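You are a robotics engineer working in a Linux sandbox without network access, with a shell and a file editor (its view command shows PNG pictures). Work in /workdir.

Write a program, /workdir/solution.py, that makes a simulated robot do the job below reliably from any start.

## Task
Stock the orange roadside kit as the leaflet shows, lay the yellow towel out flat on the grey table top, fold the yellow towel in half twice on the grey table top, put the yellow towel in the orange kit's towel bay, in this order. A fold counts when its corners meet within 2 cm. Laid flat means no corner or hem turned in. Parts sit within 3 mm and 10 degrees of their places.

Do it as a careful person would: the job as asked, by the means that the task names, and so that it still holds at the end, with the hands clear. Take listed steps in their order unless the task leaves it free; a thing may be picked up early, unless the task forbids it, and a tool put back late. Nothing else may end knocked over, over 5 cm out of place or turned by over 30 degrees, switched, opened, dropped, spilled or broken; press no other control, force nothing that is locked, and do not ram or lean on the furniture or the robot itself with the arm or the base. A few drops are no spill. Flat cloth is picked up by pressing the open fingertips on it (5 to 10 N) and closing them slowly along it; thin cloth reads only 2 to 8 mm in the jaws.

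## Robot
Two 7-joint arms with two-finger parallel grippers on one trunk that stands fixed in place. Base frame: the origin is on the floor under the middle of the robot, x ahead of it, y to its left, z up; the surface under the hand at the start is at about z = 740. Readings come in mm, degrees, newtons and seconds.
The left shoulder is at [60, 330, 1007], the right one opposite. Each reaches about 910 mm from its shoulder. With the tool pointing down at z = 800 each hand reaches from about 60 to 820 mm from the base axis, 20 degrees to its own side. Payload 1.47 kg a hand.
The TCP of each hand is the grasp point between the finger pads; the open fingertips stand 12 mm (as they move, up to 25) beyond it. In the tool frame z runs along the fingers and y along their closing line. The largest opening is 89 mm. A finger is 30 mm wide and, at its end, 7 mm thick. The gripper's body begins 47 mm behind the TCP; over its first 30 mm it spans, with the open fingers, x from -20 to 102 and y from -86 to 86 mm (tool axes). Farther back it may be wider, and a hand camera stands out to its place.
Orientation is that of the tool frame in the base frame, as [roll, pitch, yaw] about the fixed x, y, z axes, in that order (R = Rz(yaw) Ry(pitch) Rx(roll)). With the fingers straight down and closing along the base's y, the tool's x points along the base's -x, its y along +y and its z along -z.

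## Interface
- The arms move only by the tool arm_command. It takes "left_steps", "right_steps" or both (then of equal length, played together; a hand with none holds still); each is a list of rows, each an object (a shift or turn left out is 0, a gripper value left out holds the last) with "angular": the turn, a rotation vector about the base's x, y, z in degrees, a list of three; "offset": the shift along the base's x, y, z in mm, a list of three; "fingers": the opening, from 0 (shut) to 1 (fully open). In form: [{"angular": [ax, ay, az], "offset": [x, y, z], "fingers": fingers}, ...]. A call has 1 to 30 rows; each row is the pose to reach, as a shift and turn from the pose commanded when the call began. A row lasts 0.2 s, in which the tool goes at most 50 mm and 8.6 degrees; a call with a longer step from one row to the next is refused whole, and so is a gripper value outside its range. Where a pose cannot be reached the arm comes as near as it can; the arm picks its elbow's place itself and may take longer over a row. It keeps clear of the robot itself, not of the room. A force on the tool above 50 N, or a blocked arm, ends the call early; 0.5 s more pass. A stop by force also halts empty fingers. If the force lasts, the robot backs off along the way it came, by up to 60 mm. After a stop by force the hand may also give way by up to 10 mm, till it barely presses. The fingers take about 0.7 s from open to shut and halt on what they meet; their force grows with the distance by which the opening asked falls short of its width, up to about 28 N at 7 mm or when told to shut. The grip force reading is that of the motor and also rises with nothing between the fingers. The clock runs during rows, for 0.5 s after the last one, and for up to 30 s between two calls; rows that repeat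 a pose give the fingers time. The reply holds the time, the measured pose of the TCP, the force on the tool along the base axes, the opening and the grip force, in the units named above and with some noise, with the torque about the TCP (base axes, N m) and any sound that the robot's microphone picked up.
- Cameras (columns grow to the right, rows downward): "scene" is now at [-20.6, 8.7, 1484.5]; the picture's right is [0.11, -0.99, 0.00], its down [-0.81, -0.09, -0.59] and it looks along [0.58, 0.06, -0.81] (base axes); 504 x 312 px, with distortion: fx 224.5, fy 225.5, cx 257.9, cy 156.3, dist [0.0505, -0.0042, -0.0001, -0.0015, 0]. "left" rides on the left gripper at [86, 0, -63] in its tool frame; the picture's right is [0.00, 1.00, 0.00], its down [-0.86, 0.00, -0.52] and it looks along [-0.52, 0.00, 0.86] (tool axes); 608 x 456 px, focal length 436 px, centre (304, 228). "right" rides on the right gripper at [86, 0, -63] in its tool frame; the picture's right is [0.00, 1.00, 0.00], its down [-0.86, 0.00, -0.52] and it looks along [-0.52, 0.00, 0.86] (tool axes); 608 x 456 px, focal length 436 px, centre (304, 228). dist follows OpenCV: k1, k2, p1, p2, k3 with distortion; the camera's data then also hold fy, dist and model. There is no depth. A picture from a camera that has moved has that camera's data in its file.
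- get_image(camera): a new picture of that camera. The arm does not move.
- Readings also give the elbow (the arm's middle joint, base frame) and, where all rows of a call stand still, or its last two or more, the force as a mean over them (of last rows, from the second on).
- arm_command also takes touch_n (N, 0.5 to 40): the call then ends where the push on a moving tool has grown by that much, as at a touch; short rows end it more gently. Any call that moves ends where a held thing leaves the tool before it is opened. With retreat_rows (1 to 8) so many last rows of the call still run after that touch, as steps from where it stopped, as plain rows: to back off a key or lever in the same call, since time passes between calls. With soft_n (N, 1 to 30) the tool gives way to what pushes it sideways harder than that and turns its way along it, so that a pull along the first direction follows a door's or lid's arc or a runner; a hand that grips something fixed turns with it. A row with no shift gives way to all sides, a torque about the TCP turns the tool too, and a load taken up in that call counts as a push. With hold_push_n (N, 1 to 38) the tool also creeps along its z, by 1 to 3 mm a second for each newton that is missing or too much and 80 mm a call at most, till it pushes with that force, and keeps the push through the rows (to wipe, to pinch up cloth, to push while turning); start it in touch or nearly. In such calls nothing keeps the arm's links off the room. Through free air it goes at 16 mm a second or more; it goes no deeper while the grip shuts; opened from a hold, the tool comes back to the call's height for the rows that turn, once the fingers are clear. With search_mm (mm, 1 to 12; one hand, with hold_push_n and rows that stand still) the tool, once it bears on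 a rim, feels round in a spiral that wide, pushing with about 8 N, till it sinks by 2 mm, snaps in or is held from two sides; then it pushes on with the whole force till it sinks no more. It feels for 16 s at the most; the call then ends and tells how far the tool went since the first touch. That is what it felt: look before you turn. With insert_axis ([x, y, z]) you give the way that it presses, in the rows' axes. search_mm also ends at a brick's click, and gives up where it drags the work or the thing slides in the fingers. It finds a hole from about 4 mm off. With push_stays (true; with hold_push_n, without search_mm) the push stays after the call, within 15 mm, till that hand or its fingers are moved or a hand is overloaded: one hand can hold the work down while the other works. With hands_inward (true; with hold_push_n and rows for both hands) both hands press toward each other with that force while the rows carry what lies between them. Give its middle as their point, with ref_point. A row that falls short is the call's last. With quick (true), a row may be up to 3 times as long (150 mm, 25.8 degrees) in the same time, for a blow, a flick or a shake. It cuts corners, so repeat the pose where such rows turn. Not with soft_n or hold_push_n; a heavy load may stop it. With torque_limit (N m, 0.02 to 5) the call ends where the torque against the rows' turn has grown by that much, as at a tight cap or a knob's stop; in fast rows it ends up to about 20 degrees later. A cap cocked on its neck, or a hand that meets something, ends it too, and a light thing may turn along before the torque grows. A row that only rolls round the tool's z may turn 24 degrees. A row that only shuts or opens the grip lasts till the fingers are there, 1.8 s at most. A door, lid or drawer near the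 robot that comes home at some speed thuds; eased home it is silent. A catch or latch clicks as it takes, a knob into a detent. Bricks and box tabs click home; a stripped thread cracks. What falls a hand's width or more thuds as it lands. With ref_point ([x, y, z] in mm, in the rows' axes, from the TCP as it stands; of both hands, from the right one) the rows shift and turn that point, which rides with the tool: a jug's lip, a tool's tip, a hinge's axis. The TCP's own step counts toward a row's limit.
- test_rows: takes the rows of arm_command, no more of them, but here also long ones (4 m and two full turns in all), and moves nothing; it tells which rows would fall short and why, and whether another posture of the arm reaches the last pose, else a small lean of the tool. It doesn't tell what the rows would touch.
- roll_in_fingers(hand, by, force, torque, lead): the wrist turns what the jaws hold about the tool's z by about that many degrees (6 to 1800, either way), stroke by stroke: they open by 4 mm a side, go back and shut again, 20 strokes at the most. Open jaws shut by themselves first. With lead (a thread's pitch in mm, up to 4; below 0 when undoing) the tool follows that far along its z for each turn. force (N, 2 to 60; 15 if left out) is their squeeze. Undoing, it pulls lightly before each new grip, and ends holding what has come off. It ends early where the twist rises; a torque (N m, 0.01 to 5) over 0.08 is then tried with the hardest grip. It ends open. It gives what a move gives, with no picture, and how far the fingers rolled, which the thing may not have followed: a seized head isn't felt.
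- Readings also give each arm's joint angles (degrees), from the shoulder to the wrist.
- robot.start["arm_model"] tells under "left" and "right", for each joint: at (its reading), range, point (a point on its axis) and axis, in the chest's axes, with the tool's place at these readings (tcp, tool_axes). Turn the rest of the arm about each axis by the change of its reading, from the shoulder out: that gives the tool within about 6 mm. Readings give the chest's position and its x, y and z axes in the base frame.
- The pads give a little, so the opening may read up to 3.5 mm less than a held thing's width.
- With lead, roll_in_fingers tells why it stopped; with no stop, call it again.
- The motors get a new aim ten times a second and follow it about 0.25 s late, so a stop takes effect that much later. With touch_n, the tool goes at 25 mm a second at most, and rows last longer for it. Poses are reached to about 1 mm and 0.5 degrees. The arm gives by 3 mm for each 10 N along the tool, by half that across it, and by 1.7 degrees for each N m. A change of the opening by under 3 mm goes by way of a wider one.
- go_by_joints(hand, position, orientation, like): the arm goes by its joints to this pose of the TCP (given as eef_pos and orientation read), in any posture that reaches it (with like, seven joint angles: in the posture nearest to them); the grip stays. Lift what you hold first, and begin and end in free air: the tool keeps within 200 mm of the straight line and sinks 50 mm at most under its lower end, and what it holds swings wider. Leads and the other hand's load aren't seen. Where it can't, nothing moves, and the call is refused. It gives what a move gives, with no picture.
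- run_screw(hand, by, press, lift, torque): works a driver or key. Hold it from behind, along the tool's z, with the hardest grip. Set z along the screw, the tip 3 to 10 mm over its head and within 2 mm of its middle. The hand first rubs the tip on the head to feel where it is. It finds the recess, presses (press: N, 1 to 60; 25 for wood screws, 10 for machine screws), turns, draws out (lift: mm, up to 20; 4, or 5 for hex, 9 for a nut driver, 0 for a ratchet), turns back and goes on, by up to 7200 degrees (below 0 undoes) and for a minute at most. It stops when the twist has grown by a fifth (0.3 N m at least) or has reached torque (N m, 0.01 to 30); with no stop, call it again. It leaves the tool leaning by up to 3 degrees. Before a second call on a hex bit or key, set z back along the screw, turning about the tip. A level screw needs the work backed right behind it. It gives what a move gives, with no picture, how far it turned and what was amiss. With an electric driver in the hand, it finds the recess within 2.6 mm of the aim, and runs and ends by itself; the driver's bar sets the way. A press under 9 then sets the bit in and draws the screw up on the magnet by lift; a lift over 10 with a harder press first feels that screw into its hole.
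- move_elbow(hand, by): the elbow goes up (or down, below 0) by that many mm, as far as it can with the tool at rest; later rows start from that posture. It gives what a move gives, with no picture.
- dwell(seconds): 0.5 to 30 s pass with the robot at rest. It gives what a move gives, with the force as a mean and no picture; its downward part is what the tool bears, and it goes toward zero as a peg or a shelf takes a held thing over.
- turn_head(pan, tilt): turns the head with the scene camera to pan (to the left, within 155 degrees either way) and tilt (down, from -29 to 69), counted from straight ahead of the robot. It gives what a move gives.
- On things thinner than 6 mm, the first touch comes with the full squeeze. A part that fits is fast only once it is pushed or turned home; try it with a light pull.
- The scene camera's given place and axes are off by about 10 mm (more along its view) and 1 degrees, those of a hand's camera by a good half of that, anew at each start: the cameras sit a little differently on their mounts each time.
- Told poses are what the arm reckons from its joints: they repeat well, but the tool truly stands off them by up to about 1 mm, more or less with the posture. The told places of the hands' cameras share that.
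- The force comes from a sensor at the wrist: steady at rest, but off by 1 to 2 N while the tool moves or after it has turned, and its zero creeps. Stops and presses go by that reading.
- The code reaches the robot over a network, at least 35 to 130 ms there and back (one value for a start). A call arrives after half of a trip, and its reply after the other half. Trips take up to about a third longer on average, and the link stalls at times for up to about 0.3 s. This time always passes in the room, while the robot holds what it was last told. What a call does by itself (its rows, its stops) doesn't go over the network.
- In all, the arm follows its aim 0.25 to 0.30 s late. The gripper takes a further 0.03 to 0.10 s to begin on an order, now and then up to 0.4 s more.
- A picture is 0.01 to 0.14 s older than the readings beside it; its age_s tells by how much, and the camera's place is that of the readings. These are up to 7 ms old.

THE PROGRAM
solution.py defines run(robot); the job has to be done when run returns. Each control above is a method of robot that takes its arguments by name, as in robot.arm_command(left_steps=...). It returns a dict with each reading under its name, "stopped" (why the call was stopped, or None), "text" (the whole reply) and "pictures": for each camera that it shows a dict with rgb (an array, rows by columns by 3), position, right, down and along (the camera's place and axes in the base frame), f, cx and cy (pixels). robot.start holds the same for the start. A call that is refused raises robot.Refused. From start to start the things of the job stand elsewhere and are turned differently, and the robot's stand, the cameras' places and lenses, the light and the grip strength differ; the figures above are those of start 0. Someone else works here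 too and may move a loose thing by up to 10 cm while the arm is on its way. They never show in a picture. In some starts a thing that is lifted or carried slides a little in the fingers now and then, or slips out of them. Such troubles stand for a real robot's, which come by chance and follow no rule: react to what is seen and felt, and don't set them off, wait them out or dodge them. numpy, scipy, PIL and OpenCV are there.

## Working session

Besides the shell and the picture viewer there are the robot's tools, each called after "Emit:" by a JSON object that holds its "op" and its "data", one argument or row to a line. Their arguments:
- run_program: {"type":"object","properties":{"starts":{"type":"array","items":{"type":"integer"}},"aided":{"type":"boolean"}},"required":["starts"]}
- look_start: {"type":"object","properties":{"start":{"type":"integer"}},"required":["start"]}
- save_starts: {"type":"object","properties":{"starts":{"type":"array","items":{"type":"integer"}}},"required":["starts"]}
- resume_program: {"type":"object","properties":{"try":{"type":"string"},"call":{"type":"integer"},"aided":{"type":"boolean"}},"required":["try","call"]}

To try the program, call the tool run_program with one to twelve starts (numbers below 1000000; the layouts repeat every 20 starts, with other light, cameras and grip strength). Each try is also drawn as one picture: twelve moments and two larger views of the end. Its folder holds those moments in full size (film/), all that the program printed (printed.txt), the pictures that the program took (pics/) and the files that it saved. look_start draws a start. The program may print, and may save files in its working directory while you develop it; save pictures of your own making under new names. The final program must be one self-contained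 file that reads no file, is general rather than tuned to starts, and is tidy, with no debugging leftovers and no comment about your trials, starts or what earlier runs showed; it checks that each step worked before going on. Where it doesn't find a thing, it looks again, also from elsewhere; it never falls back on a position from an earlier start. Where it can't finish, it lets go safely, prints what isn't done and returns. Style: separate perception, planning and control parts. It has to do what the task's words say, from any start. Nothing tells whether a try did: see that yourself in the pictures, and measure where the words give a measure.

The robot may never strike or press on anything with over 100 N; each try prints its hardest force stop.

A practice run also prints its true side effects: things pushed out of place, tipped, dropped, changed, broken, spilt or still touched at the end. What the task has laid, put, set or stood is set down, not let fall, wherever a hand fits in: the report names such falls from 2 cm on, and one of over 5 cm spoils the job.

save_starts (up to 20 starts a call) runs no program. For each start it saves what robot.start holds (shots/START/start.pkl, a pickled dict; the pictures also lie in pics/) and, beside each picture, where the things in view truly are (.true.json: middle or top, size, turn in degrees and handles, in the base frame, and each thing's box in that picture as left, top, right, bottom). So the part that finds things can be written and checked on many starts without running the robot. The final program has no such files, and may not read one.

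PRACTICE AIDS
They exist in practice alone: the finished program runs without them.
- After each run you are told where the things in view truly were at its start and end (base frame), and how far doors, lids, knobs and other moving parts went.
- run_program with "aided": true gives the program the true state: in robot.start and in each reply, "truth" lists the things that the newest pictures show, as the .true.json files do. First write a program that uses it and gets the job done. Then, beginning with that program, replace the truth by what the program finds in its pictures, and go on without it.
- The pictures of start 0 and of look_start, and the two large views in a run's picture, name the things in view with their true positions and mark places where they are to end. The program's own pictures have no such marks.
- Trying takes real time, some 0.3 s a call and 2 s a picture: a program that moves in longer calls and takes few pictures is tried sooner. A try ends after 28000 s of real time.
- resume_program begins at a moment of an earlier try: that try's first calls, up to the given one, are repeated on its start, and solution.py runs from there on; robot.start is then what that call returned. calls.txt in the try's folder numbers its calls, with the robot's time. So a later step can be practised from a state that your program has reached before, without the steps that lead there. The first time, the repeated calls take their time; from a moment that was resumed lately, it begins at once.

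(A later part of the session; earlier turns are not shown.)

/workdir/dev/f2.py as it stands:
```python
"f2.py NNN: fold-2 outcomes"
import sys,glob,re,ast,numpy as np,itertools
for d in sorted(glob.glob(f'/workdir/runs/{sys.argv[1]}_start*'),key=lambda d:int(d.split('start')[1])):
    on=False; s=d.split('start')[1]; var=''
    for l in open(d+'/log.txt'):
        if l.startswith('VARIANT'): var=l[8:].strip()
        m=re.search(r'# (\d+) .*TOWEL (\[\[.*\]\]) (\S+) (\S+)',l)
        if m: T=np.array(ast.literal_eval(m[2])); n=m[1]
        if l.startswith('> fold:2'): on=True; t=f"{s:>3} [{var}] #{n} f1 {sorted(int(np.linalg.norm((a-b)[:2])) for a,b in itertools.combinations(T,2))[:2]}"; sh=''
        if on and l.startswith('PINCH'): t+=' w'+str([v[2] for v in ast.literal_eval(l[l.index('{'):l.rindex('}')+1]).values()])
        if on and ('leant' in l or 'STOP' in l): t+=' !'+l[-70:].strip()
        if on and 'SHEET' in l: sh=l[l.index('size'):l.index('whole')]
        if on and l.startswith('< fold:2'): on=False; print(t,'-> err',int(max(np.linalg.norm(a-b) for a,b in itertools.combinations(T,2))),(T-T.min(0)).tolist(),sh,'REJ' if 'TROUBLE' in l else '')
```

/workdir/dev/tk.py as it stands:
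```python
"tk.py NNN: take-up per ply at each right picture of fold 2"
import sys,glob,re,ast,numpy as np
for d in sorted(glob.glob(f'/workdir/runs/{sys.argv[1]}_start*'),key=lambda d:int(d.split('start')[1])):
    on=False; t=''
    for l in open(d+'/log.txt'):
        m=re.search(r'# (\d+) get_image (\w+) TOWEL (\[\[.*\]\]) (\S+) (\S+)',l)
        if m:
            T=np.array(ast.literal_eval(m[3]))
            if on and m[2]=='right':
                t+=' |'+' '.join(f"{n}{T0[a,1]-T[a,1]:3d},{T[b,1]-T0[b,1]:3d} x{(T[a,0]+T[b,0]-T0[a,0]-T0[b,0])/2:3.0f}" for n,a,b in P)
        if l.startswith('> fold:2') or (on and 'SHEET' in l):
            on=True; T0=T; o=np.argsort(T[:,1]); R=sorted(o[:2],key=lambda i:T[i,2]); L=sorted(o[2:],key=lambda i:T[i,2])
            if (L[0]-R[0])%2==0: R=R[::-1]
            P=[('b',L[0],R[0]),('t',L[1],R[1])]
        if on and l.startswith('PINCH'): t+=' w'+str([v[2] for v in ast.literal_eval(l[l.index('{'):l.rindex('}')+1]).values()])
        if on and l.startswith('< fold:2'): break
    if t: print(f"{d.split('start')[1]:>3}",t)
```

```bash
cd /workdir && cat src/g_rig.py src/h_stock.py
```

```text
# =============================================================================
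# Control: the robot
# =============================================================================

GIVE_PER_NEWTON = 0.3
TURN_PER_TORQUE = 1.9


class Trouble(Exception):
    """A step did not work; the message says which."""


class Rig:
    """The robot's controls in terms of poses, with the last readings."""

    def __init__(self, robot):
        self.robot = robot
        self.reading = robot.start
        self.aim = {hand: self.pose(hand) for hand in HANDS}
        self.lens = {camera: Lens(picture) for camera, picture in robot.start["pictures"].items()}
        self.zero = {hand: np.zeros(6) for hand in HANDS}
        self.roll_sign = {}
        for hand in HANDS:
            model = robot.start["arm_model"][hand]
            self.roll_sign[hand] = -np.sign(np.dot(model["axis"][6], self.aim[hand].R[:, 2]))

    def pose(self, hand):
        axes = Rotation.from_euler("xyz", self.reading[hand + "_orientation"], degrees=True)
        return Pose(np.array(self.reading[hand + "_eef_pos"], float), axes.as_matrix())

    def width(self, hand):
        return self.reading[hand + "_width"]

    def wrench(self, hand):
        return np.r_[self.reading[hand + "_contact_force"], self.reading[hand + "_moment"]] - self.zero[hand]

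    def force(self, hand):
        return self.wrench(hand)[:3]

    def rocking(self, hand):
        """The torque (N m) by which one fingertip bears more than the other."""
        force, moment = self.wrench(hand).reshape(2, 3) @ self.pose(hand).R
        return moment[0] + force[1] * tip_length(self.width(hand)) / 1000

    def bearing_point(self, hand, z):
        """How far beside the TCP the load bears on something at height z."""
        force, moment = self.wrench(hand).reshape(2, 3)
        return np.cross(UP, 1000 * moment - np.cross(UP * (z - self.pose(hand).p[2]), force)) / max(force[2], 1)

    def tare(self, hands):
        for hand in hands:
            self.zero[hand] = self.zero[hand] + self.wrench(hand)

    def push_reading(self, hands, push):
        """What the sensors read when the tools truly push that hard."""
        return float(np.clip(push - np.mean([self.zero[hand][:3] @ self.aim[hand].R[:, 2] for hand in hands]), 1, 38))

    def joints(self, hand):
        return np.array(self.reading[hand + "_joint angles"], float)

    def roll(self, hand):
        return self.roll_sign[hand] * self.joints(hand)[6]

    def turn_head(self, pan, tilt):
        self.reading = self.robot.turn_head(pan=pan, tilt=tilt)

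    def picture(self, camera):
        reply = self.robot.get_image(camera=camera)
        return View(reply["pictures"][camera], self.lens[camera], camera in HANDS)

    def rows(self, hand, path):
        aim = self.aim[hand]
        return [{"offset": (pose.p - aim.p).tolist(), "angular": rotvec_of(pose.R @ aim.R.T).tolist()}
                for pose in path]

    def play(self, paths, openings=None, **options):
        """Run pose lists of equal length, with one opening (mm) a row; gives the reason of a stop."""
        first, count = 0, len(next(iter(paths.values())))
        while first < count:
            size = min(self._rows_in_call(hand, path[first:first + 30]) for hand, path in paths.items())
            chunks = {hand: path[first:first + size] for hand, path in paths.items()}
            steps = {hand + "_steps": self.rows(hand, chunk) for hand, chunk in chunks.items()}
            for rows in steps.values():
                for row, opening in zip(rows, [] if openings is None else openings[first:]):
                    row["fingers"] = float(np.clip(opening / FULL_OPENING, 0, 1))
            self.reading = self.robot.arm_command(**steps, **options)
            stopped = self.reading["stopped"] or next((key for key in self.reading if "out of reach" in key), None)
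            for hand, chunk in chunks.items():
                self._note_aim(hand, chunk[-1], "hold_push_n" in options)
            if stopped:
                return stopped
            first += size
        return None

    def _rows_in_call(self, hand, path):
        """A call's turn is kept under half a turn, where rotation vectors flip."""
        return next((k for k, pose in enumerate(path) if k and norm(rotvec_of(pose.R @ self.aim[hand].R.T)) > 160), len(path))

    def _note_aim(self, hand, asked, pushed=False):
        """Rows count from the commanded pose, which lies deeper than the measured one under a push."""
        now = self.pose(hand)
        push = -self.force(hand) @ now.R[:, 2]
        if pushed or (push > 3 and (asked.p - now.p) @ now.R[:, 2] > 1):
            now = now.shifted(now.R[:, 2] * GIVE_PER_NEWTON * max(push, 0))
        keep_place = not pushed and norm(now.p - asked.p) < 1.6
        keep_turn = norm(rotvec_of(now.R @ asked.R.T)) < (2.0 if pushed else 0.9)
        self.aim[hand] = Pose(asked.p if keep_place else now.p, asked.R if keep_turn else now.R)

    def is_at(self, hand, pose, within=6.0):
        now = self.pose(hand)
        return norm(now.p - pose.p) < within and norm(rotvec_of(now.R @ pose.R.T)) < within / 2

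    def _yaw_change(self, hand, start, goal, roll):
        """The way round that keeps the last joint near its middle, and that joint's angle after it."""
        swing = wrap(azimuth(hand, goal.p) - azimuth(hand, start.p))
        change = wrap(tool_yaw(goal.R) - tool_yaw(start.R))
        if abs(roll + change - swing) > 195:
            change -= 360 * np.sign(roll + change - swing)
        return change, roll + change - swing

    def glide(self, goals, speed=45.0, spin=8.0, opening=None, rest=0, **options):
        """Move on straight legs through each hand's pose or poses, at mm and degrees a row."""
        legs = {hand: goal if isinstance(goal, list) else [goal] for hand, goal in goals.items()}
        paths = {hand: [] for hand in goals}
        rolls = {hand: self.roll(hand) for hand in goals}
        for ends in zip(*legs.values()):
            moves, count = {}, 1
            for hand, end in zip(legs, ends):
                start = paths[hand][-1] if paths[hand] else self.aim[hand]
                yaw, rolls[hand] = self._yaw_change(hand, start, end, rolls[hand])
                lean = rotvec_of(turn([0, 0, -yaw]) @ end.R @ start.R.T)
                moves[hand] = start, end.p - start.p, yaw, lean
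                count = max(count, math.ceil(max(norm(end.p - start.p) / speed, norm(lean + UP * yaw) / spin)))
            for hand, (start, shift, yaw, lean) in moves.items():
                paths[hand] += [Pose(start.p + shift * t, turn(UP * yaw * t) @ turn(lean * t) @ start.R)
                                for t in np.arange(1, count + 1) / count]
        paths = {hand: path + path[-1:] * rest for hand, path in paths.items()}
        if speed > 49 or spin > 8.4:
            options["quick"] = True
        count = len(next(iter(paths.values())))
        return self.play(paths, None if opening is None else [opening] * count, **options)

    def shift(self, hand, offset, **options):
        return self.glide({hand: self.aim[hand].shifted(offset)}, **options)

    def fingers(self, hands, openings, **options):
        return self.play({hand: [self.aim[hand]] * len(openings) for hand in hands}, list(openings), **options)

    def bear(self, hands, opening, push, rows=1, drift=0.0):
        """Keep the fingertips pressed down at an opening, and turn the hands so that both tips share the load."""
        paths = {hand: [Pose(self.aim[hand].p + drift,
                             self.aim[hand].R @ turn([TURN_PER_TORQUE * self.rocking(hand), 0, 0]))] * rows
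                 for hand in hands}
        return self.play(paths, [opening] * rows, hold_push_n=self.push_reading(hands, push))

    def rest(self, seconds=0.5):
        self.reading = self.robot.dwell(seconds=seconds)

    def repose(self, hand, pose):
        """Go by the joints to a pose, with the elbow up and the wrist mid-range; tells if that was possible."""
        angles = Rotation.from_matrix(pose.R).as_euler("xyz", degrees=True)
        try:
            self.reading = self.robot.go_by_joints(hand=hand, position=pose.p.tolist(),
                                                   orientation=angles.tolist(), like=easy_joints(hand, pose))
        except self.robot.Refused:
            return False
        self._note_aim(hand, pose)
        return True

    def move(self, goals, **options):
        """Glide, and take any stop as trouble."""
        stopped = self.glide(goals, **options)
        if stopped:
            raise Trouble(f"a move ended early: {stopped}")

    def is_twisted(self, hand, roll=None):
        """Whether the elbow has wandered, or would wander while the wrist rolls to a given angle."""
        joints = self.joints(hand)
        return abs(joints[2]) > 45 or abs(joints[4]) > 60 or (roll is not None and abs(self.roll(hand) - roll) > 135)

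    def travel(self, goals, opening=None, rest=0):
        """Go briskly through free air; an arm that is twisted or cannot follow is first put into its easy posture."""
        rolls = {hand: wrist_roll(hand, goal.p, tool_yaw(goal.R)) for hand, goal in goals.items()}
        for hand in goals:
            if self.is_twisted(hand, rolls[hand]):
                self.park(hand, rolls[hand])
        if self.glide(goals, speed=70, spin=16, opening=opening, rest=rest):
            for hand in goals:
                self.park(hand, rolls[hand], by_joints=True)
            self.move(goals, speed=70, spin=16, opening=opening, rest=rest)

    def park(self, hand, roll=0.0, by_joints=False):
        place = np.array([380.0, 520.0 * SIDE[hand], 1040.0])
        home = Pose(place, tool_axes(azimuth(hand, place) + roll))
        if self.aim[hand].p[2] < 900:
            self.glide({hand: leaned(hand, self.aim[hand].raised(930))}, speed=70, spin=16)
        if by_joints or self.is_twisted(hand, roll):
            if norm(self.aim[hand].p - place) > 150:
                swing = turn(UP * wrap(azimuth(hand, place) - azimuth(hand, self.aim[hand].p)))
                self.glide({hand: Pose(place, tool_axes(tool_yaw(swing @ self.aim[hand].R)))}, speed=70, spin=16)
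            if self.repose(hand, home):
                return
        if not self.is_at(hand, home) and self.glide({hand: home}, speed=70, spin=16):
            self.repose(hand, home)


# =============================================================================
# Control: looking round
# =============================================================================

class Surveyor:
    """Finds out what stands where; each survey looks from slightly different places."""

    def __init__(self, rig):
        self.rig = rig
        self.calibrated = set()
        self.shifts = itertools.cycle(np.array([(0, 0), (-20, 30), (15, -30), (-30, -15)]))

    def overview(self):
        """The rough places of the tray on the left, the board on the right and the leaflet behind them."""
        for hand in HANDS:
            self.rig.park(hand, by_joints=not self.calibrated)
        sought = {"tray": (TRAY_RIM, Box(np.array([500.0, 350.0]), 0, TRAY_SIZE)),
                  "board": (BOARD, Box(np.array([480.0, -260.0]), 0, BOARD_SIZE)),
                  "leaflet": (LEAFLET, Box(np.array([720.0, 50.0]), 0))}
        found = dict.fromkeys(sought)
        for pan, tilt in ((0, 50), (20, 58), (-20, 42)):
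            self.rig.turn_head(pan, tilt)
            view = self.rig.picture("scene")
            for name, (pattern, region) in sought.items():
                found[name] = found[name] or find_pattern(pattern, [view], region, 330, 36)
            if all(found.values()):
                return Bench(**found)
        raise Trouble("not in sight: the " + " and the ".join(name for name in found if not found[name]))

    def views(self, targets, stands):
        """Both hands' pictures of their targets, from stands given as (offset, yaw, tilt, distance)."""
        views = {hand: [] for hand in HANDS}
        for offset, yaw, tilt, distance in stands:
            self.rig.travel({hand: viewing(at_height(target + offset, BOARD_Z), yaw * SIDE[hand], tilt, distance)
                             for hand, target in zip(HANDS, targets)}, FULL_OPENING, rest=2)
            for hand in HANDS:
                views[hand].append(self.rig.picture(hand))
        return views

    def survey(self):
        """The bench with all parts that are in view, and the holes that are still empty."""
        rough, shift = self.overview(), next(self.shifts)
        targets = rough.tray.apply(FOAM_MIDDLE), rough.board.centre
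        close = self.views(targets, (((-50, 0), 0, 20, 365), (shift / 2, -60, 0, 265), (0, 0, 0, 245), (0, 70, 20, 285)))
        for hand, target, z in zip(HANDS, targets, (FOAM_Z, BOARD_Z)):
            if hand not in self.calibrated and not calibrate(self.rig.lens[hand], close[hand], target, z):
                raise Trouble(f"the {hand} camera could not be calibrated")
            self.calibrated.add(hand)
        wide = self.views((rough.middle + shift + [0, 170], rough.middle + shift - [0, 290]),
                          [((-30, y), 0, 31, 470) for y in (150, 0, -150)] + [((190, y), 0, 45, 480) for y in (-150, 0, 150)])
        bench, empty = read_bench(rough, close, wide)
        if not bench:
            raise Trouble("the tray or the board is no longer where it was seen")
        return bench, empty


# =============================================================================
# Control: the parts
# =============================================================================

class Stocker:
    """Brings loose parts into their holes; the right hand passes on what the left one cannot take well."""

    def __init__(self, rig, bench):
        self.rig, self.bench = rig, bench

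    def go(self, hand, pose, opening):
        rig, roll = self.rig, wrist_roll(hand, pose.p, tool_yaw(pose.R))
        for again in (False, True):
            if again or rig.is_twisted(hand):
                rig.park(hand, roll, by_joints=True)
            boxes = np.vstack([hand_boxes(FULL_OPENING), hand_boxes(opening)])
            path = route(self.bench, hand, rig.aim[hand], pose, boxes, self.bench.obstacles())
            if not rig.glide({hand: path[1:-1:2] + path[-1:]}, speed=70, spin=13, opening=opening, rest=1):
                return
        raise Trouble(f"the {hand} hand cannot get where it has to")

    def look(self, hand, pose):
        self.go(hand, pose, FULL_OPENING)
        return self.rig.picture(hand)

    def inspect(self, hand, part):
        """The part as the hand's camera sees it from close by; it is followed if it has been shifted."""
        rig, bench = self.rig, self.bench
        poses = looking_poses(hand, part, bench)
        views = [self.look(hand, pose) for pose in (poses if rig.roll(hand) < 0 else poses[::-1])]
        fit = fit_part(part.name, views, part.centre, bench.floor, 15)
        if not fit or fit.score < 0.8 * part.kind.least:
            raise Trouble(f"the {part.name} is no longer where it was seen")
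        standing = bench.floor(fit.centre) + fit.kind.height / 2
        if fit.tilt < 1 and abs(fit.centre[2] - standing) < 4:
            fit = replace(fit, centre=at_height(fit.centre, standing))
        return self.note(part, replace(fit, spin=find_spin(fit, views) if fit.kind.mark else None))

    def note(self, before, after):
        self.bench.parts[self.bench.parts.index(before)] = after
        return after

    def is_holding(self, move):
        return abs(self.rig.width(move.hand) - move.part.kind.width) < 5

    def feel_down(self, hand, pose, beyond, force=3.0):
        """Sink slowly to a pose or at most `beyond` it, until something bears; gives the height left above it."""
        self.rig.tare([hand])
        self.rig.glide({hand: pose.shifted(-beyond * UP)}, speed=2.2, touch_n=force)
        return self.rig.pose(hand).p[2] - pose.p[2]

    def pick(self, move):
        rig, hand, part = self.rig, move.hand, move.part
        self.go(hand, move.pick.shifted(UP * (part.kind.height - part.kind.grip_height + 45)), move.opening)
        rig.move({hand: move.pick.shifted(UP * (part.kind.height - part.kind.grip_height + 12))}, speed=25)
        if not is_there(part, [rig.picture(hand)], 5.0):
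            raise Trouble(f"the {part.name} is no longer where it was seen")
        if rig.glide({hand: move.pick}, speed=5, touch_n=5.0) and not rig.is_at(hand, move.pick, 3):
            raise Trouble(f"the fingers met something beside the {part.name}")
        rig.fingers([hand], [part.kind.width + 6, 0])
        if not self.is_holding(move):
            raise Trouble(f"the {part.name} is not in the fingers")

    def carry(self, move, goal):
        rig, hand = self.rig, move.hand
        path = route(self.bench, hand, rig.aim[hand], goal, move.boxes, self.bench.obstacles(but=move.part))
        rig.glide({hand: path + [goal]}, speed=24, spin=8.3, rest=2)
        if not self.is_holding(move):
            raise Trouble(f"the {move.part.name} has slipped out of the fingers")
        if not rig.is_at(hand, goal):
            raise Trouble(f"the {move.part.name} could not be carried to its place")

    def set_down(self, move, pose):
        self.carry(move, pose.shifted(UP * 10))
        self.feel_down(move.hand, pose, 12, 2.5)

    def insert(self, move):
        """Lower a part into its hole; where it bears on the rim, the torque tells which way to shift it."""
        rig, hand, place, kind = self.rig, move.hand, move.place, move.part.kind
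        depth = FOAM_Z - move.part.moved(move.pick, place).frame.p[2]
        seated = 1.8 if kind.rings[0, 1] < kind.radius - 3 else depth - 2.5
        self.carry(move, place.shifted(UP * (depth + 16)))
        for step in (1.3, 1.2, 1.0, 1.4, 0.8, 1.4, 1.0, 1.4):
            rig.move({hand: place.shifted(UP * (depth + 4))}, speed=10, rest=3)
            if self.feel_down(hand, place, 3) < seated:
                return
            rig.play({hand: [rig.aim[hand]] * 6}, hold_push_n=rig.push_reading([hand], 6))
            height = rig.pose(hand).p[2] - place.p[2]
            if height < seated or not self.is_holding(move):
                return
            seated, away = max(seated, height - 2.5), -unit(rig.bearing_point(hand, FOAM_Z))
            rig.move({hand: place.shifted(UP * (height + 5))}, speed=10)
            place = place.shifted(away * step)
        raise Trouble(f"the {move.part.name} does not go into its hole")

    def let_go(self, move):
        rig, hand, width = self.rig, move.hand, move.part.kind.width
        rig.fingers([hand], [width + 4, move.opening])
        clear = max(HOVER_Z, rig.aim[hand].p[2] + 45)
        rig.glide({hand: [rig.aim[hand].shifted(UP * 12), leaned(hand, rig.aim[hand].raised(clear), 5)]}, speed=20)

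    def make(self, move):
        """Carry out a move; a part that does not get to its place is put back where it was."""
        try:
            self.pick(move)
            if move.final:
                self.insert(move)
            else:
                self.set_down(move, move.place)
        except Trouble:
            if self.is_holding(move):
                try:
                    self.set_down(move, move.pick)
                except Trouble:
                    self.feel_down(move.hand, self.rig.aim[move.hand], 250 * self.is_holding(move))
            raise
        finally:
            self.let_go(move)

    def fill(self, hole, part):
        """Bring a part into a hole by as many moves as it takes; tells if there was a way."""
        seen_by = None
        for _ in range(12):
            move = MovePlanner(hole, part, self.bench).best_move()
            if seen_by and not move:
                break
            hand = move.hand if move else HANDS[int(part.centre[1] < 0)]
            self.rig.park(OTHER[hand])
            if not seen_by or (move.final and seen_by != hand):
                part, seen_by = self.inspect(hand, part), hand
                continue
            self.make(move)
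            if move.final:
                self.note(part, seated_part(hole, self.bench.tray))
                if seating(hole, self.bench.tray, [self.look(hand, self.rig.aim[hand])]) is None:
                    raise Trouble(f"the {part.name} does not sit in its hole")
                return True
            left = part.moved(move.pick, move.place)
            part, seen_by = self.note(part, replace(left, axis=UP) if left.tilt < 45 else left), None
        return False

    def stock(self, holes):
        """Fill holes in the order of the leaflet's steps, standing parts first; gives the holes that stay empty."""
        while holes:
            pairs = [(hole, part) for hole in holes for part in self.bench.parts
                     if hole.step == holes[0].step and part.name == hole.name and not part.sunk]
            pairs.sort(key=lambda pair: pair[1].tilt > 45)
            pair = next((pair for pair in pairs if MovePlanner(*pair, self.bench).best_move()), pairs and pairs[0])
            if not pair or not self.fill(*pair):
                break
            holes = [hole for hole in holes if hole != pair[0]]
        return holes
```

```bash
cd /workdir && cat src/d1_towelsee.py && cat dev/mk.sh dev/pt.py dev/ct.py dev/c2.py dev/lim.py; cat /tmp/e.py
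```

```text
# =============================================================================
# Perception: the towel
# =============================================================================

CLOTH_Z = TABLE_Z + 2
TOWEL_SIDE = 294.0


@dataclass
class Corner:
    """Where two edges of an outline meet or would meet: their directions, straight runs and the cloth's shortfall."""
    tip: np.ndarray
    edges: np.ndarray
    runs: np.ndarray
    bluntness: float
    roughness: float = 0.0

    @property
    def angle(self):
        return angle_between(*self.edges)

    @property
    def inward(self):
        return unit(self.edges.sum(axis=0))

    @property
    def merit(self):
        """Above zero for what looks like one of the cloth's own corners, lying flat."""
        return (min(self.runs.min(), 80) - 2 * abs(self.angle - 92) - min(4 * self.bluntness, 8 + self.bluntness / 2)
                - 25 * self.roughness)


@dataclass
class Sheet:
    """The towel as it lies: its outline, whether all of that was seen, and the box that fits its sides."""
    outline: np.ndarray
    whole: bool
    corners: list
    box: Box

    @property
    def share(self):
        return cv2.contourArea(np.float32(self.outline)) / TOWEL_SIDE ** 2

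    @property
    def overhang(self):
        return max(outside_by(self.box.corners, point) for point in self.outline)

    @property
    def dent(self):
        hull = cv2.convexHull(np.float32(self.outline))[:, 0]
        return -min(outside_by(hull, point) for point in self.outline)

    @property
    def gaps(self):
        """How far the cloth stays away from each corner of its box."""
        return np.array([outside_by(self.outline, corner) for corner in self.box.corners])

    @property
    def tips(self):
        """Where the hems would meet near each corner of the box."""
        tips = []
        for xy, gap in zip(self.box.corners, self.gaps):
            offsets = np.abs(Box(xy, self.box.yaw).local(self.outline))
            ring = np.abs(np.hypot(*offsets.T) - 1.6 * gap - 40) < 27
            sides = [self.outline[ring & (offsets.argmax(axis=1) == axis)] for axis in (0, 1)]
            tip = crossing(*map(fit_line, sides)) if min(map(len, sides)) > 4 else xy
            tips.append(tip if norm(tip - xy) < 2 * gap + 5 else xy)
        return np.array(tips)

    @property
    def flaws(self):
        """Corners that are turned in or end a pleated hem, each with the box's axis along which to wipe."""
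        tips, gaps = self.tips, self.gaps
        flaws = {k: 1 for k in range(4) if outside_by(self.outline, tips[k]) > 10}
        for k, ends in enumerate(((0, 1), (1, 2), (2, 3), (3, 0))):
            if norm(tips[ends[0]] - tips[ends[1]]) < TOWEL_SIDE - 16:
                flaws[max(ends, key=gaps.item)] = k % 2
        return flaws


def towel_mask(view):
    yellow = (view.yellow > 0.52) & (view.red > -0.05) & (view.red < 0.36) & view.clear
    yellow = cv2.morphologyEx(np.uint8(yellow), cv2.MORPH_CLOSE, np.ones((5, 5), np.uint8))
    return ndimage.binary_fill_holes(yellow)


def fit_line(points):
    """A point on the line through the points, and its direction from first to last."""
    middle = points.mean(axis=0)
    direction = np.linalg.svd(points - middle, full_matrices=False)[2][0]
    return middle, direction * np.sign(direction @ (points[-1] - points[0]) + 1e-9)


def crossing(line, other):
    (p, u), (q, v) = line, other
    return p + u * ((q - p) @ across(v)) / (u @ across(v) + 1e-9)


def straight_run(points):
    length = 6
    while length < len(points):
        chord = across(unit(points[length] - points[0]))
        if np.abs((points[:length] - points[0]) @ chord).max() > 1.2 + 0.05 * length:
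            break
        length += 1
    return 2.0 * (length + 2)


def corner_between(outline, first, last, span):
    """The corner of the edges that leave an outline's samples `first` and `last`, judged from `span` samples."""
    steps = np.arange(3, min(170, len(outline) // 2))
    sides = [outline[(first - steps) % len(outline)], outline[(last + steps) % len(outline)]]
    lines = [fit_line(side[:span]) for side in sides]
    tip = crossing(*lines)
    return Corner(tip, np.array([line[1] for line in lines]), np.array([straight_run(side) for side in sides]),
                  abs(outside_by(outline, tip)))


def sharp_corners(outline):
    back, ahead = np.roll(outline, 9, axis=0) - outline, np.roll(outline, -9, axis=0) - outline
    sharpness = (back * ahead).sum(axis=1) / (np.linalg.norm(back, axis=1) * np.linalg.norm(ahead, axis=1) + 1e-9)
    for i in np.flatnonzero((sharpness == ndimage.maximum_filter1d(sharpness, 15, mode="wrap")) & (sharpness > -0.75)):
        if outside_by(outline, outline[i] + (back[i] + ahead[i]) / 2) < 0:
            corner = corner_between(outline, i, i, 12)
            yield corner if corner.bluntness < 4 else replace(corner, tip=outline[i], bluntness=8.0)


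def cut_corners(outline):
    """Square corners that are cut short by a dog-ear."""
    vertices = cv2.approxPolyDP(np.float32(outline), 4.5, True)[:, 0]
    ends = sorted(np.linalg.norm(outline - vertex, axis=1).argmin() for vertex in vertices)
    edges = [(a, b) for a, b in zip(ends, ends[1:] + ends[:1]) if norm(outline[a] - outline[b]) > 55]
    for (_, first), (last, _) in itertools.permutations(edges, 2):
        if 0 < (last - first) % len(outline) < 60:
            corner = corner_between(outline, first, last, 36)
            if corner.merit > 25 and 4 < outside_by(outline, corner.tip) < 50:
                yield corner


def find_corners(outline):
    corners = []
    for corner in sorted([*sharp_corners(outline), *cut_corners(outline)], key=lambda corner: -corner.merit):
        if all(norm(corner.tip - other.tip) > 15 + 1.8 * other.bluntness for other in corners):
            corners.append(corner)
    return corners


def fit_box(outline):
    """The box through the middle stretches of an outline's four sides."""
    yaw = wrap(cv2.minAreaRect(np.float32(outline))[2], 90)
    for _ in range(3):
        axes = np.array([along(yaw), along(yaw + 90)])
        local = outline @ axes.T
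        size = np.ptp(local, axis=0)
        scaled = 2 * (local - local.min(axis=0)) / size - 1
        limits, slants = np.zeros((2, 2)), []
        for k, (end, sign) in itertools.product((0, 1), enumerate((-1, 1))):
            side = local[(np.abs(scaled[:, 1 - k]) < 0.7) & (sign * scaled[:, k] > 0)]
            if len(side) < 8:
                limits[k, end] = sign * (sign * local[:, k]).max()
                continue
            limits[k, end] = np.median(side[:, k])
            slants.append(((2 * k - 1) * np.polyfit(side[:, 1 - k], side[:, k], 1)[0], size[1 - k] ** 2))
        box = Box(limits.mean(axis=1) @ axes, yaw, limits[:, 1] - limits[:, 0])
        if slants:
            slopes, weights = zip(*slants)
            yaw += float(np.clip(math.degrees(np.average(slopes, weights=weights)), -3, 3))
    return box


def roughness(view, shading, corner):
    """From 0 to 1: how plainly hems or wrinkles show inside a corner."""
    steps = np.dstack(np.meshgrid(*[np.arange(8, 90, 1.5)] * 2))
    points = np.dstack([corner.tip + steps @ corner.edges, np.full(steps.shape[:2], CLOTH_Z)])
    slopes = cv2.remap(shading, np.float32(view.project(points)), None, cv2.INTER_LINEAR)
    return float(np.interp(np.percentile(slopes, 97.5), (0.008, 0.022), (0, 1)))


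def find_towel(view, z=CLOTH_Z):
    mask = np.uint8(towel_mask(view))
    contours, _ = cv2.findContours(mask, cv2.RETR_EXTERNAL, cv2.CHAIN_APPROX_NONE)
    if not contours:
        return None
    pixels = ndimage.gaussian_filter1d(np.float64(max(contours, key=cv2.contourArea)[:, 0]), 1.0, axis=0, mode="wrap")
    outline = resample(view.on_plane(pixels, z)[:, :2])
    if len(outline) < 100 or cv2.contourArea(np.float32(outline)) < 3000:
        return None
    margin = cv2.erode(np.uint8(view.clear), np.ones((7, 7), np.uint8), borderValue=0)
    whole = bool(margin[tuple(np.int32(pixels).T[::-1])].all())
    shading = (ndimage.gaussian_gradient_magnitude(np.log(np.float32(view.rgb[..., :2]).mean(axis=2) + 8), 2.0)
               * cv2.erode(mask, np.ones((15, 15), np.uint8)))
    corners = [replace(corner, roughness=roughness(view, shading, corner)) for corner in find_corners(outline)
               if view.shows([at_height(corner.tip + 12 * along(way), z) for way in range(0, 360, 45)]).all()]
    return Sheet(outline, whole, corners, fit_box(outline))


def lies_open(sheet):
    return sheet.share > 0.88 and sheet.box.size.min() > TOWEL_SIDE - 14 and sheet.gaps.max() < 45


def lies_flat(sheet):
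    return sheet.share > 0.955 and sheet.box.size.min() > TOWEL_SIDE - 9 and sheet.dent < 10 and not sheet.flaws


def lies_folded(sheet, folds):
    """A ply that is short on one side sticks out on the other, so a tight outline means that the corners meet."""
    excess = sheet.box.size - TOWEL_SIDE / np.array([2, folds])
    overhang, gap = {1: (8, 14), 2: (3.9, 9)}[folds]
    return -10 < excess.min() and excess.max() < 7 and sheet.overhang < overhang and sheet.gaps.max() < gap


cat src/*.py dev/spy.py "$@" > solution.py; python3 -c "import ast;ast.parse(open('solution.py').read())"; python3 -m pyflakes solution.py 2>/dev/null | grep -i undefined
def ptext(p): return 'NONE' if not p else f"{p.name} {p.centre} t{p.tilt:.0f} h{heading(p.axis):.0f} s{p.score:.2f} spin{p.spin}"
def tpart(p):
    T=[t for t in Spy.me.truth or [] if p.name.split()[-1] in t['name']]
    t=min(T,key=lambda t:norm(p.centre-t['centre']),default=None)
    return '' if not t else f" TRUE e{p.centre-t['centre']} t{t['tilt']} y{t['yaw']}"
trace(Surveyor,'survey',lambda r:f"tray {r[0].tray.centre} {r[0].tray.yaw:.1f} board {r[0].board.centre} {r[0].board.yaw:.1f} leaf {r[0].leaflet.centre} {r[0].leaflet.yaw:.1f} {sheet_text(r[0].towel)} EMPTY {len(r[1])}\n"+'\n'.join('   S '+ptext(p) for p in r[0].parts if not p.sunk))
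trace(Stocker,'inspect',lambda p:ptext(p)+tpart(p))
trace(Stocker,'pick insert set_down')
trace(Stocker,'feel_down',lambda h:f'{h:.1f}')
_make=Stocker.make
def _m(self,m):
    ln=lambda q:f"{q.p} y{tool_yaw(q.R):.0f} l{angle_between(q.R[:,2],-UP):.0f} r{posture(m.hand,q).roll:.0f}"
    log('MOVE',m.hand,m.part.name,ln(m.pick),'->',ln(m.place),'FINAL'*m.final); return _make(self,m)
Stocker.make=_m
_is_there=is_there
def is_there(p,vs,within=3.0):
    f=refine(p,vs,tilt=p.tilt); r=_is_there(p,vs,within); log('THERE',r,p.name,len(vs),p.sunk,f'{f.score:.2f}',f.centre-p.centre,tpart(p) if len(vs)==1 else ''); return r
_fp=find_pattern
def find_pattern(pat,vs,g,*a):
    r=_fp(pat,vs,g,*a); log('PATTERN',pat.shade,len(vs),a,'NONE' if not r else f'{r.centre} d{r.centre-g.centre} {r.yaw:.1f} s{pattern_support(pat,vs,r.centre,r.yaw,1.0):.2f} s0{pattern_support(pat,vs,g.centre,g.yaw,2.0):.2f}'); return r
trace(Folder,'spread draw_out smooth wipe fold stow unpinch put_down relay')
trace(Folder,'look',sheet_text)
_pinch=Folder.pinch
def _p(self,grips,how):
    ok=_pinch(self,grips,how); log('PINCH',how.openings,{h:(g.spot.round(1).tolist(),round(g.yaw),self.rig.width(h)) for h,g in grips.items()},'' if ok else 'BAD')
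    return ok
Folder.pinch=_p
_abreast=abreast
def abreast(g,span):
    log('ABREAST',round(span)); return _abreast(g,span)
_ps=Folder.pinch_strip
def _p2(self,grips):
    ok=_ps(self,grips); self.rig.picture('right'); log('PINCH',ARCH_PINCH.openings,{h:(g.spot.round(1).tolist(),round(g.yaw),self.rig.width(h)) for h,g in grips.items()},'' if ok else 'BAD')
    return ok
Folder.pinch_strip=_p2
_ga=Folder.gather
def _g2(self,hands,how):
    if how is ARCH_PINCH: self.rig.picture('right')
    return _ga(self,hands,how)
Folder.gather=_g2
def _cloth(robot):
    global lies_folded
    S=Spy(robot); rig=Rig(S); k=int(robot.start['pictures']['scene']['rgb'].sum())
    global read_bench
    _fps=find_parts; globals()['find_parts']=lambda *a:[]
    bench,_=Surveyor(rig).survey()
    F=Folder(rig,bench)
    for t in range(5):
        variant(k+t)
        try:
            sheet=F.fold(F.fold(F.spread(),1),2)
            if S.last['time_s']>STOW_AFTER: F.stow(sheet); break
        except (Trouble,S.Refused) as e:
            print(e); F.put_down()
            for h in HANDS: rig.park(h)
trace(Folder,'move_aside')
_run=run
run=limited(1100)(lambda r:_run(Spy(r)))
STOW_AFTER=0
def variant(k):
    global ARCHING_DRAW,ARCH_PINCH
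    ARCHING_DRAW,ops=[(11,(43,33,23,13)),(16,(37,28,20,12))][k%2]; ARCH_PINCH=Pinch(ops,ARCH_PINCH.widths); log('VARIANT',ARCHING_DRAW,ops[0])
run=limited(335)(_cloth)
```

```bash
cd /workdir && python3 dev/f2.py 054; python3 dev/tk.py 054; python3 dev/hv.py 054_start6 054_start10 054_start26 054_start66; cat dev/hv.py
```

```text
  6 [16 37] #152 f1 [1, 2] w[3.2, 7.2] -> err 10 [[3, 3, 0], [0, 8, 0], [3, 5, 4], [7, 0, 1]] size[147.7 150.7] share 0.258 over 1.6 gaps[4.1 2.2 3.3 0.3]  
 10 [11 43] #152 f1 [5, 5] w[3.3, 5.9] -> err 32 [[20, 13, 0], [0, 23, 12], [8, 0, 0], [21, 2, 0]] size[155.3 154.5] share 0.271 over 7.3 gaps[ 6.1 11.9  6.1  8.9]  REJ
 26 [11 43] #139 f1 [3, 5] w[3.8, 7.3] -> err 34 [[0, 3, 0], [20, 30, 0], [2, 9, 9], [4, 0, 0]] size[146.8 151.5] share 0.256 over 2.0 gaps[5.  2.  3.1 0.9]  
 50 [11 43] #138 f1 [5, 5] w[3.1, 5.9] -> err 10 [[2, 8, 0], [0, 9, 3], [4, 0, 2], [7, 2, 0]] size[146.8 151.4] share 0.256 over 2.2 gaps[3.5 1.8 4.  2.1]  
 66 [16 37] #134 f1 [2, 4] w[3.2, 8.0] -> err 37 [[16, 2, 0], [0, 32, 0], [25, 11, 7], [20, 0, 1]] size[151.9 152.7] share 0.268 over 7.9 gaps[ 8.2 -0.1  2.8  8.6]  REJ
  6  |b 11, 11 x 22 t 12, 11 x 23 |b 16, 22 x 17 t 18, 23 x 17 w[3.2, 7.2]
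 10  |b  9,  8 x 23 t 10, 10 x 24 |b 21, 24 x 12 t 23, 36 x  9 w[3.3, 5.9]
 15  |b  7, 11 x 24 t  9, 11 x 24 |b 18, 19 x 16 t 21, 18 x 16 w[4.3, 6.9]
 26  |b  6,  9 x 21 t  6, 11 x 22 |b 20, 19 x 11 t 19, 20 x 12 w[3.8, 7.3]
 50  |b  7,  7 x 22 t  8,  7 x 23 |b 20, 33 x  8 t 22, 35 x  9 w[3.1, 5.9]
 55  |b  6, 10 x 24 t  7, 10 x 24 |b 21, 42 x  6 t 22, 41 x  7 w[3.1, 5.5]
 66  |b 13, 11 x 22 t 14, 12 x 22 |b 20, 20 x 16 t 35, 21 x 13 w[3.2, 8.0]
 70  |b  4,  3 x 27 t  3,  4 x 27 |b 23, 16 x  8 t 22, 19 x  7 w[2.7, 3.2] |b  2,  5 x 20 t  2,  5 x 21 |b 10, 19 x 12 t 11, 18 x 12 w[3.2, 6.5]
 75  |b  1,  2 x 34 t  0,  2 x 34 |b  5,  7 x 30 t 19, 16 x 22 w[2.7, 2.7] |b  7,  5 x 16 t  6,  4 x 16 |b  8,  6 x 16 t  9,  8 x 13 w[4.0, 2.7]
exec(open('/workdir/dev/lib.py').read())
ims=[]
for run in sys.argv[1:]:
    D=[d for d in shots(run) if d['stack'][:1]==['fold:2']]
    for d in D:
        if len(d['stack'])>1: im=cv2.resize(towel_tile(d,half=110,step=1.1),(200,200))
        else: im=d['pic']['rgb'][190:390,160:450].copy(); im=cv2.resize(im,(217,150)); cv2.putText(im,f"{run.split('start')[1]} {d['cam']} {d['n']} w{d['read'][d['cam']+'_width']}",(2,14),0,.5,(255,0,255),1)
        ims.append(im)
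    ims+=[ims[-1]*0]*(-len(ims)%7)
sheet(ims,7)
```

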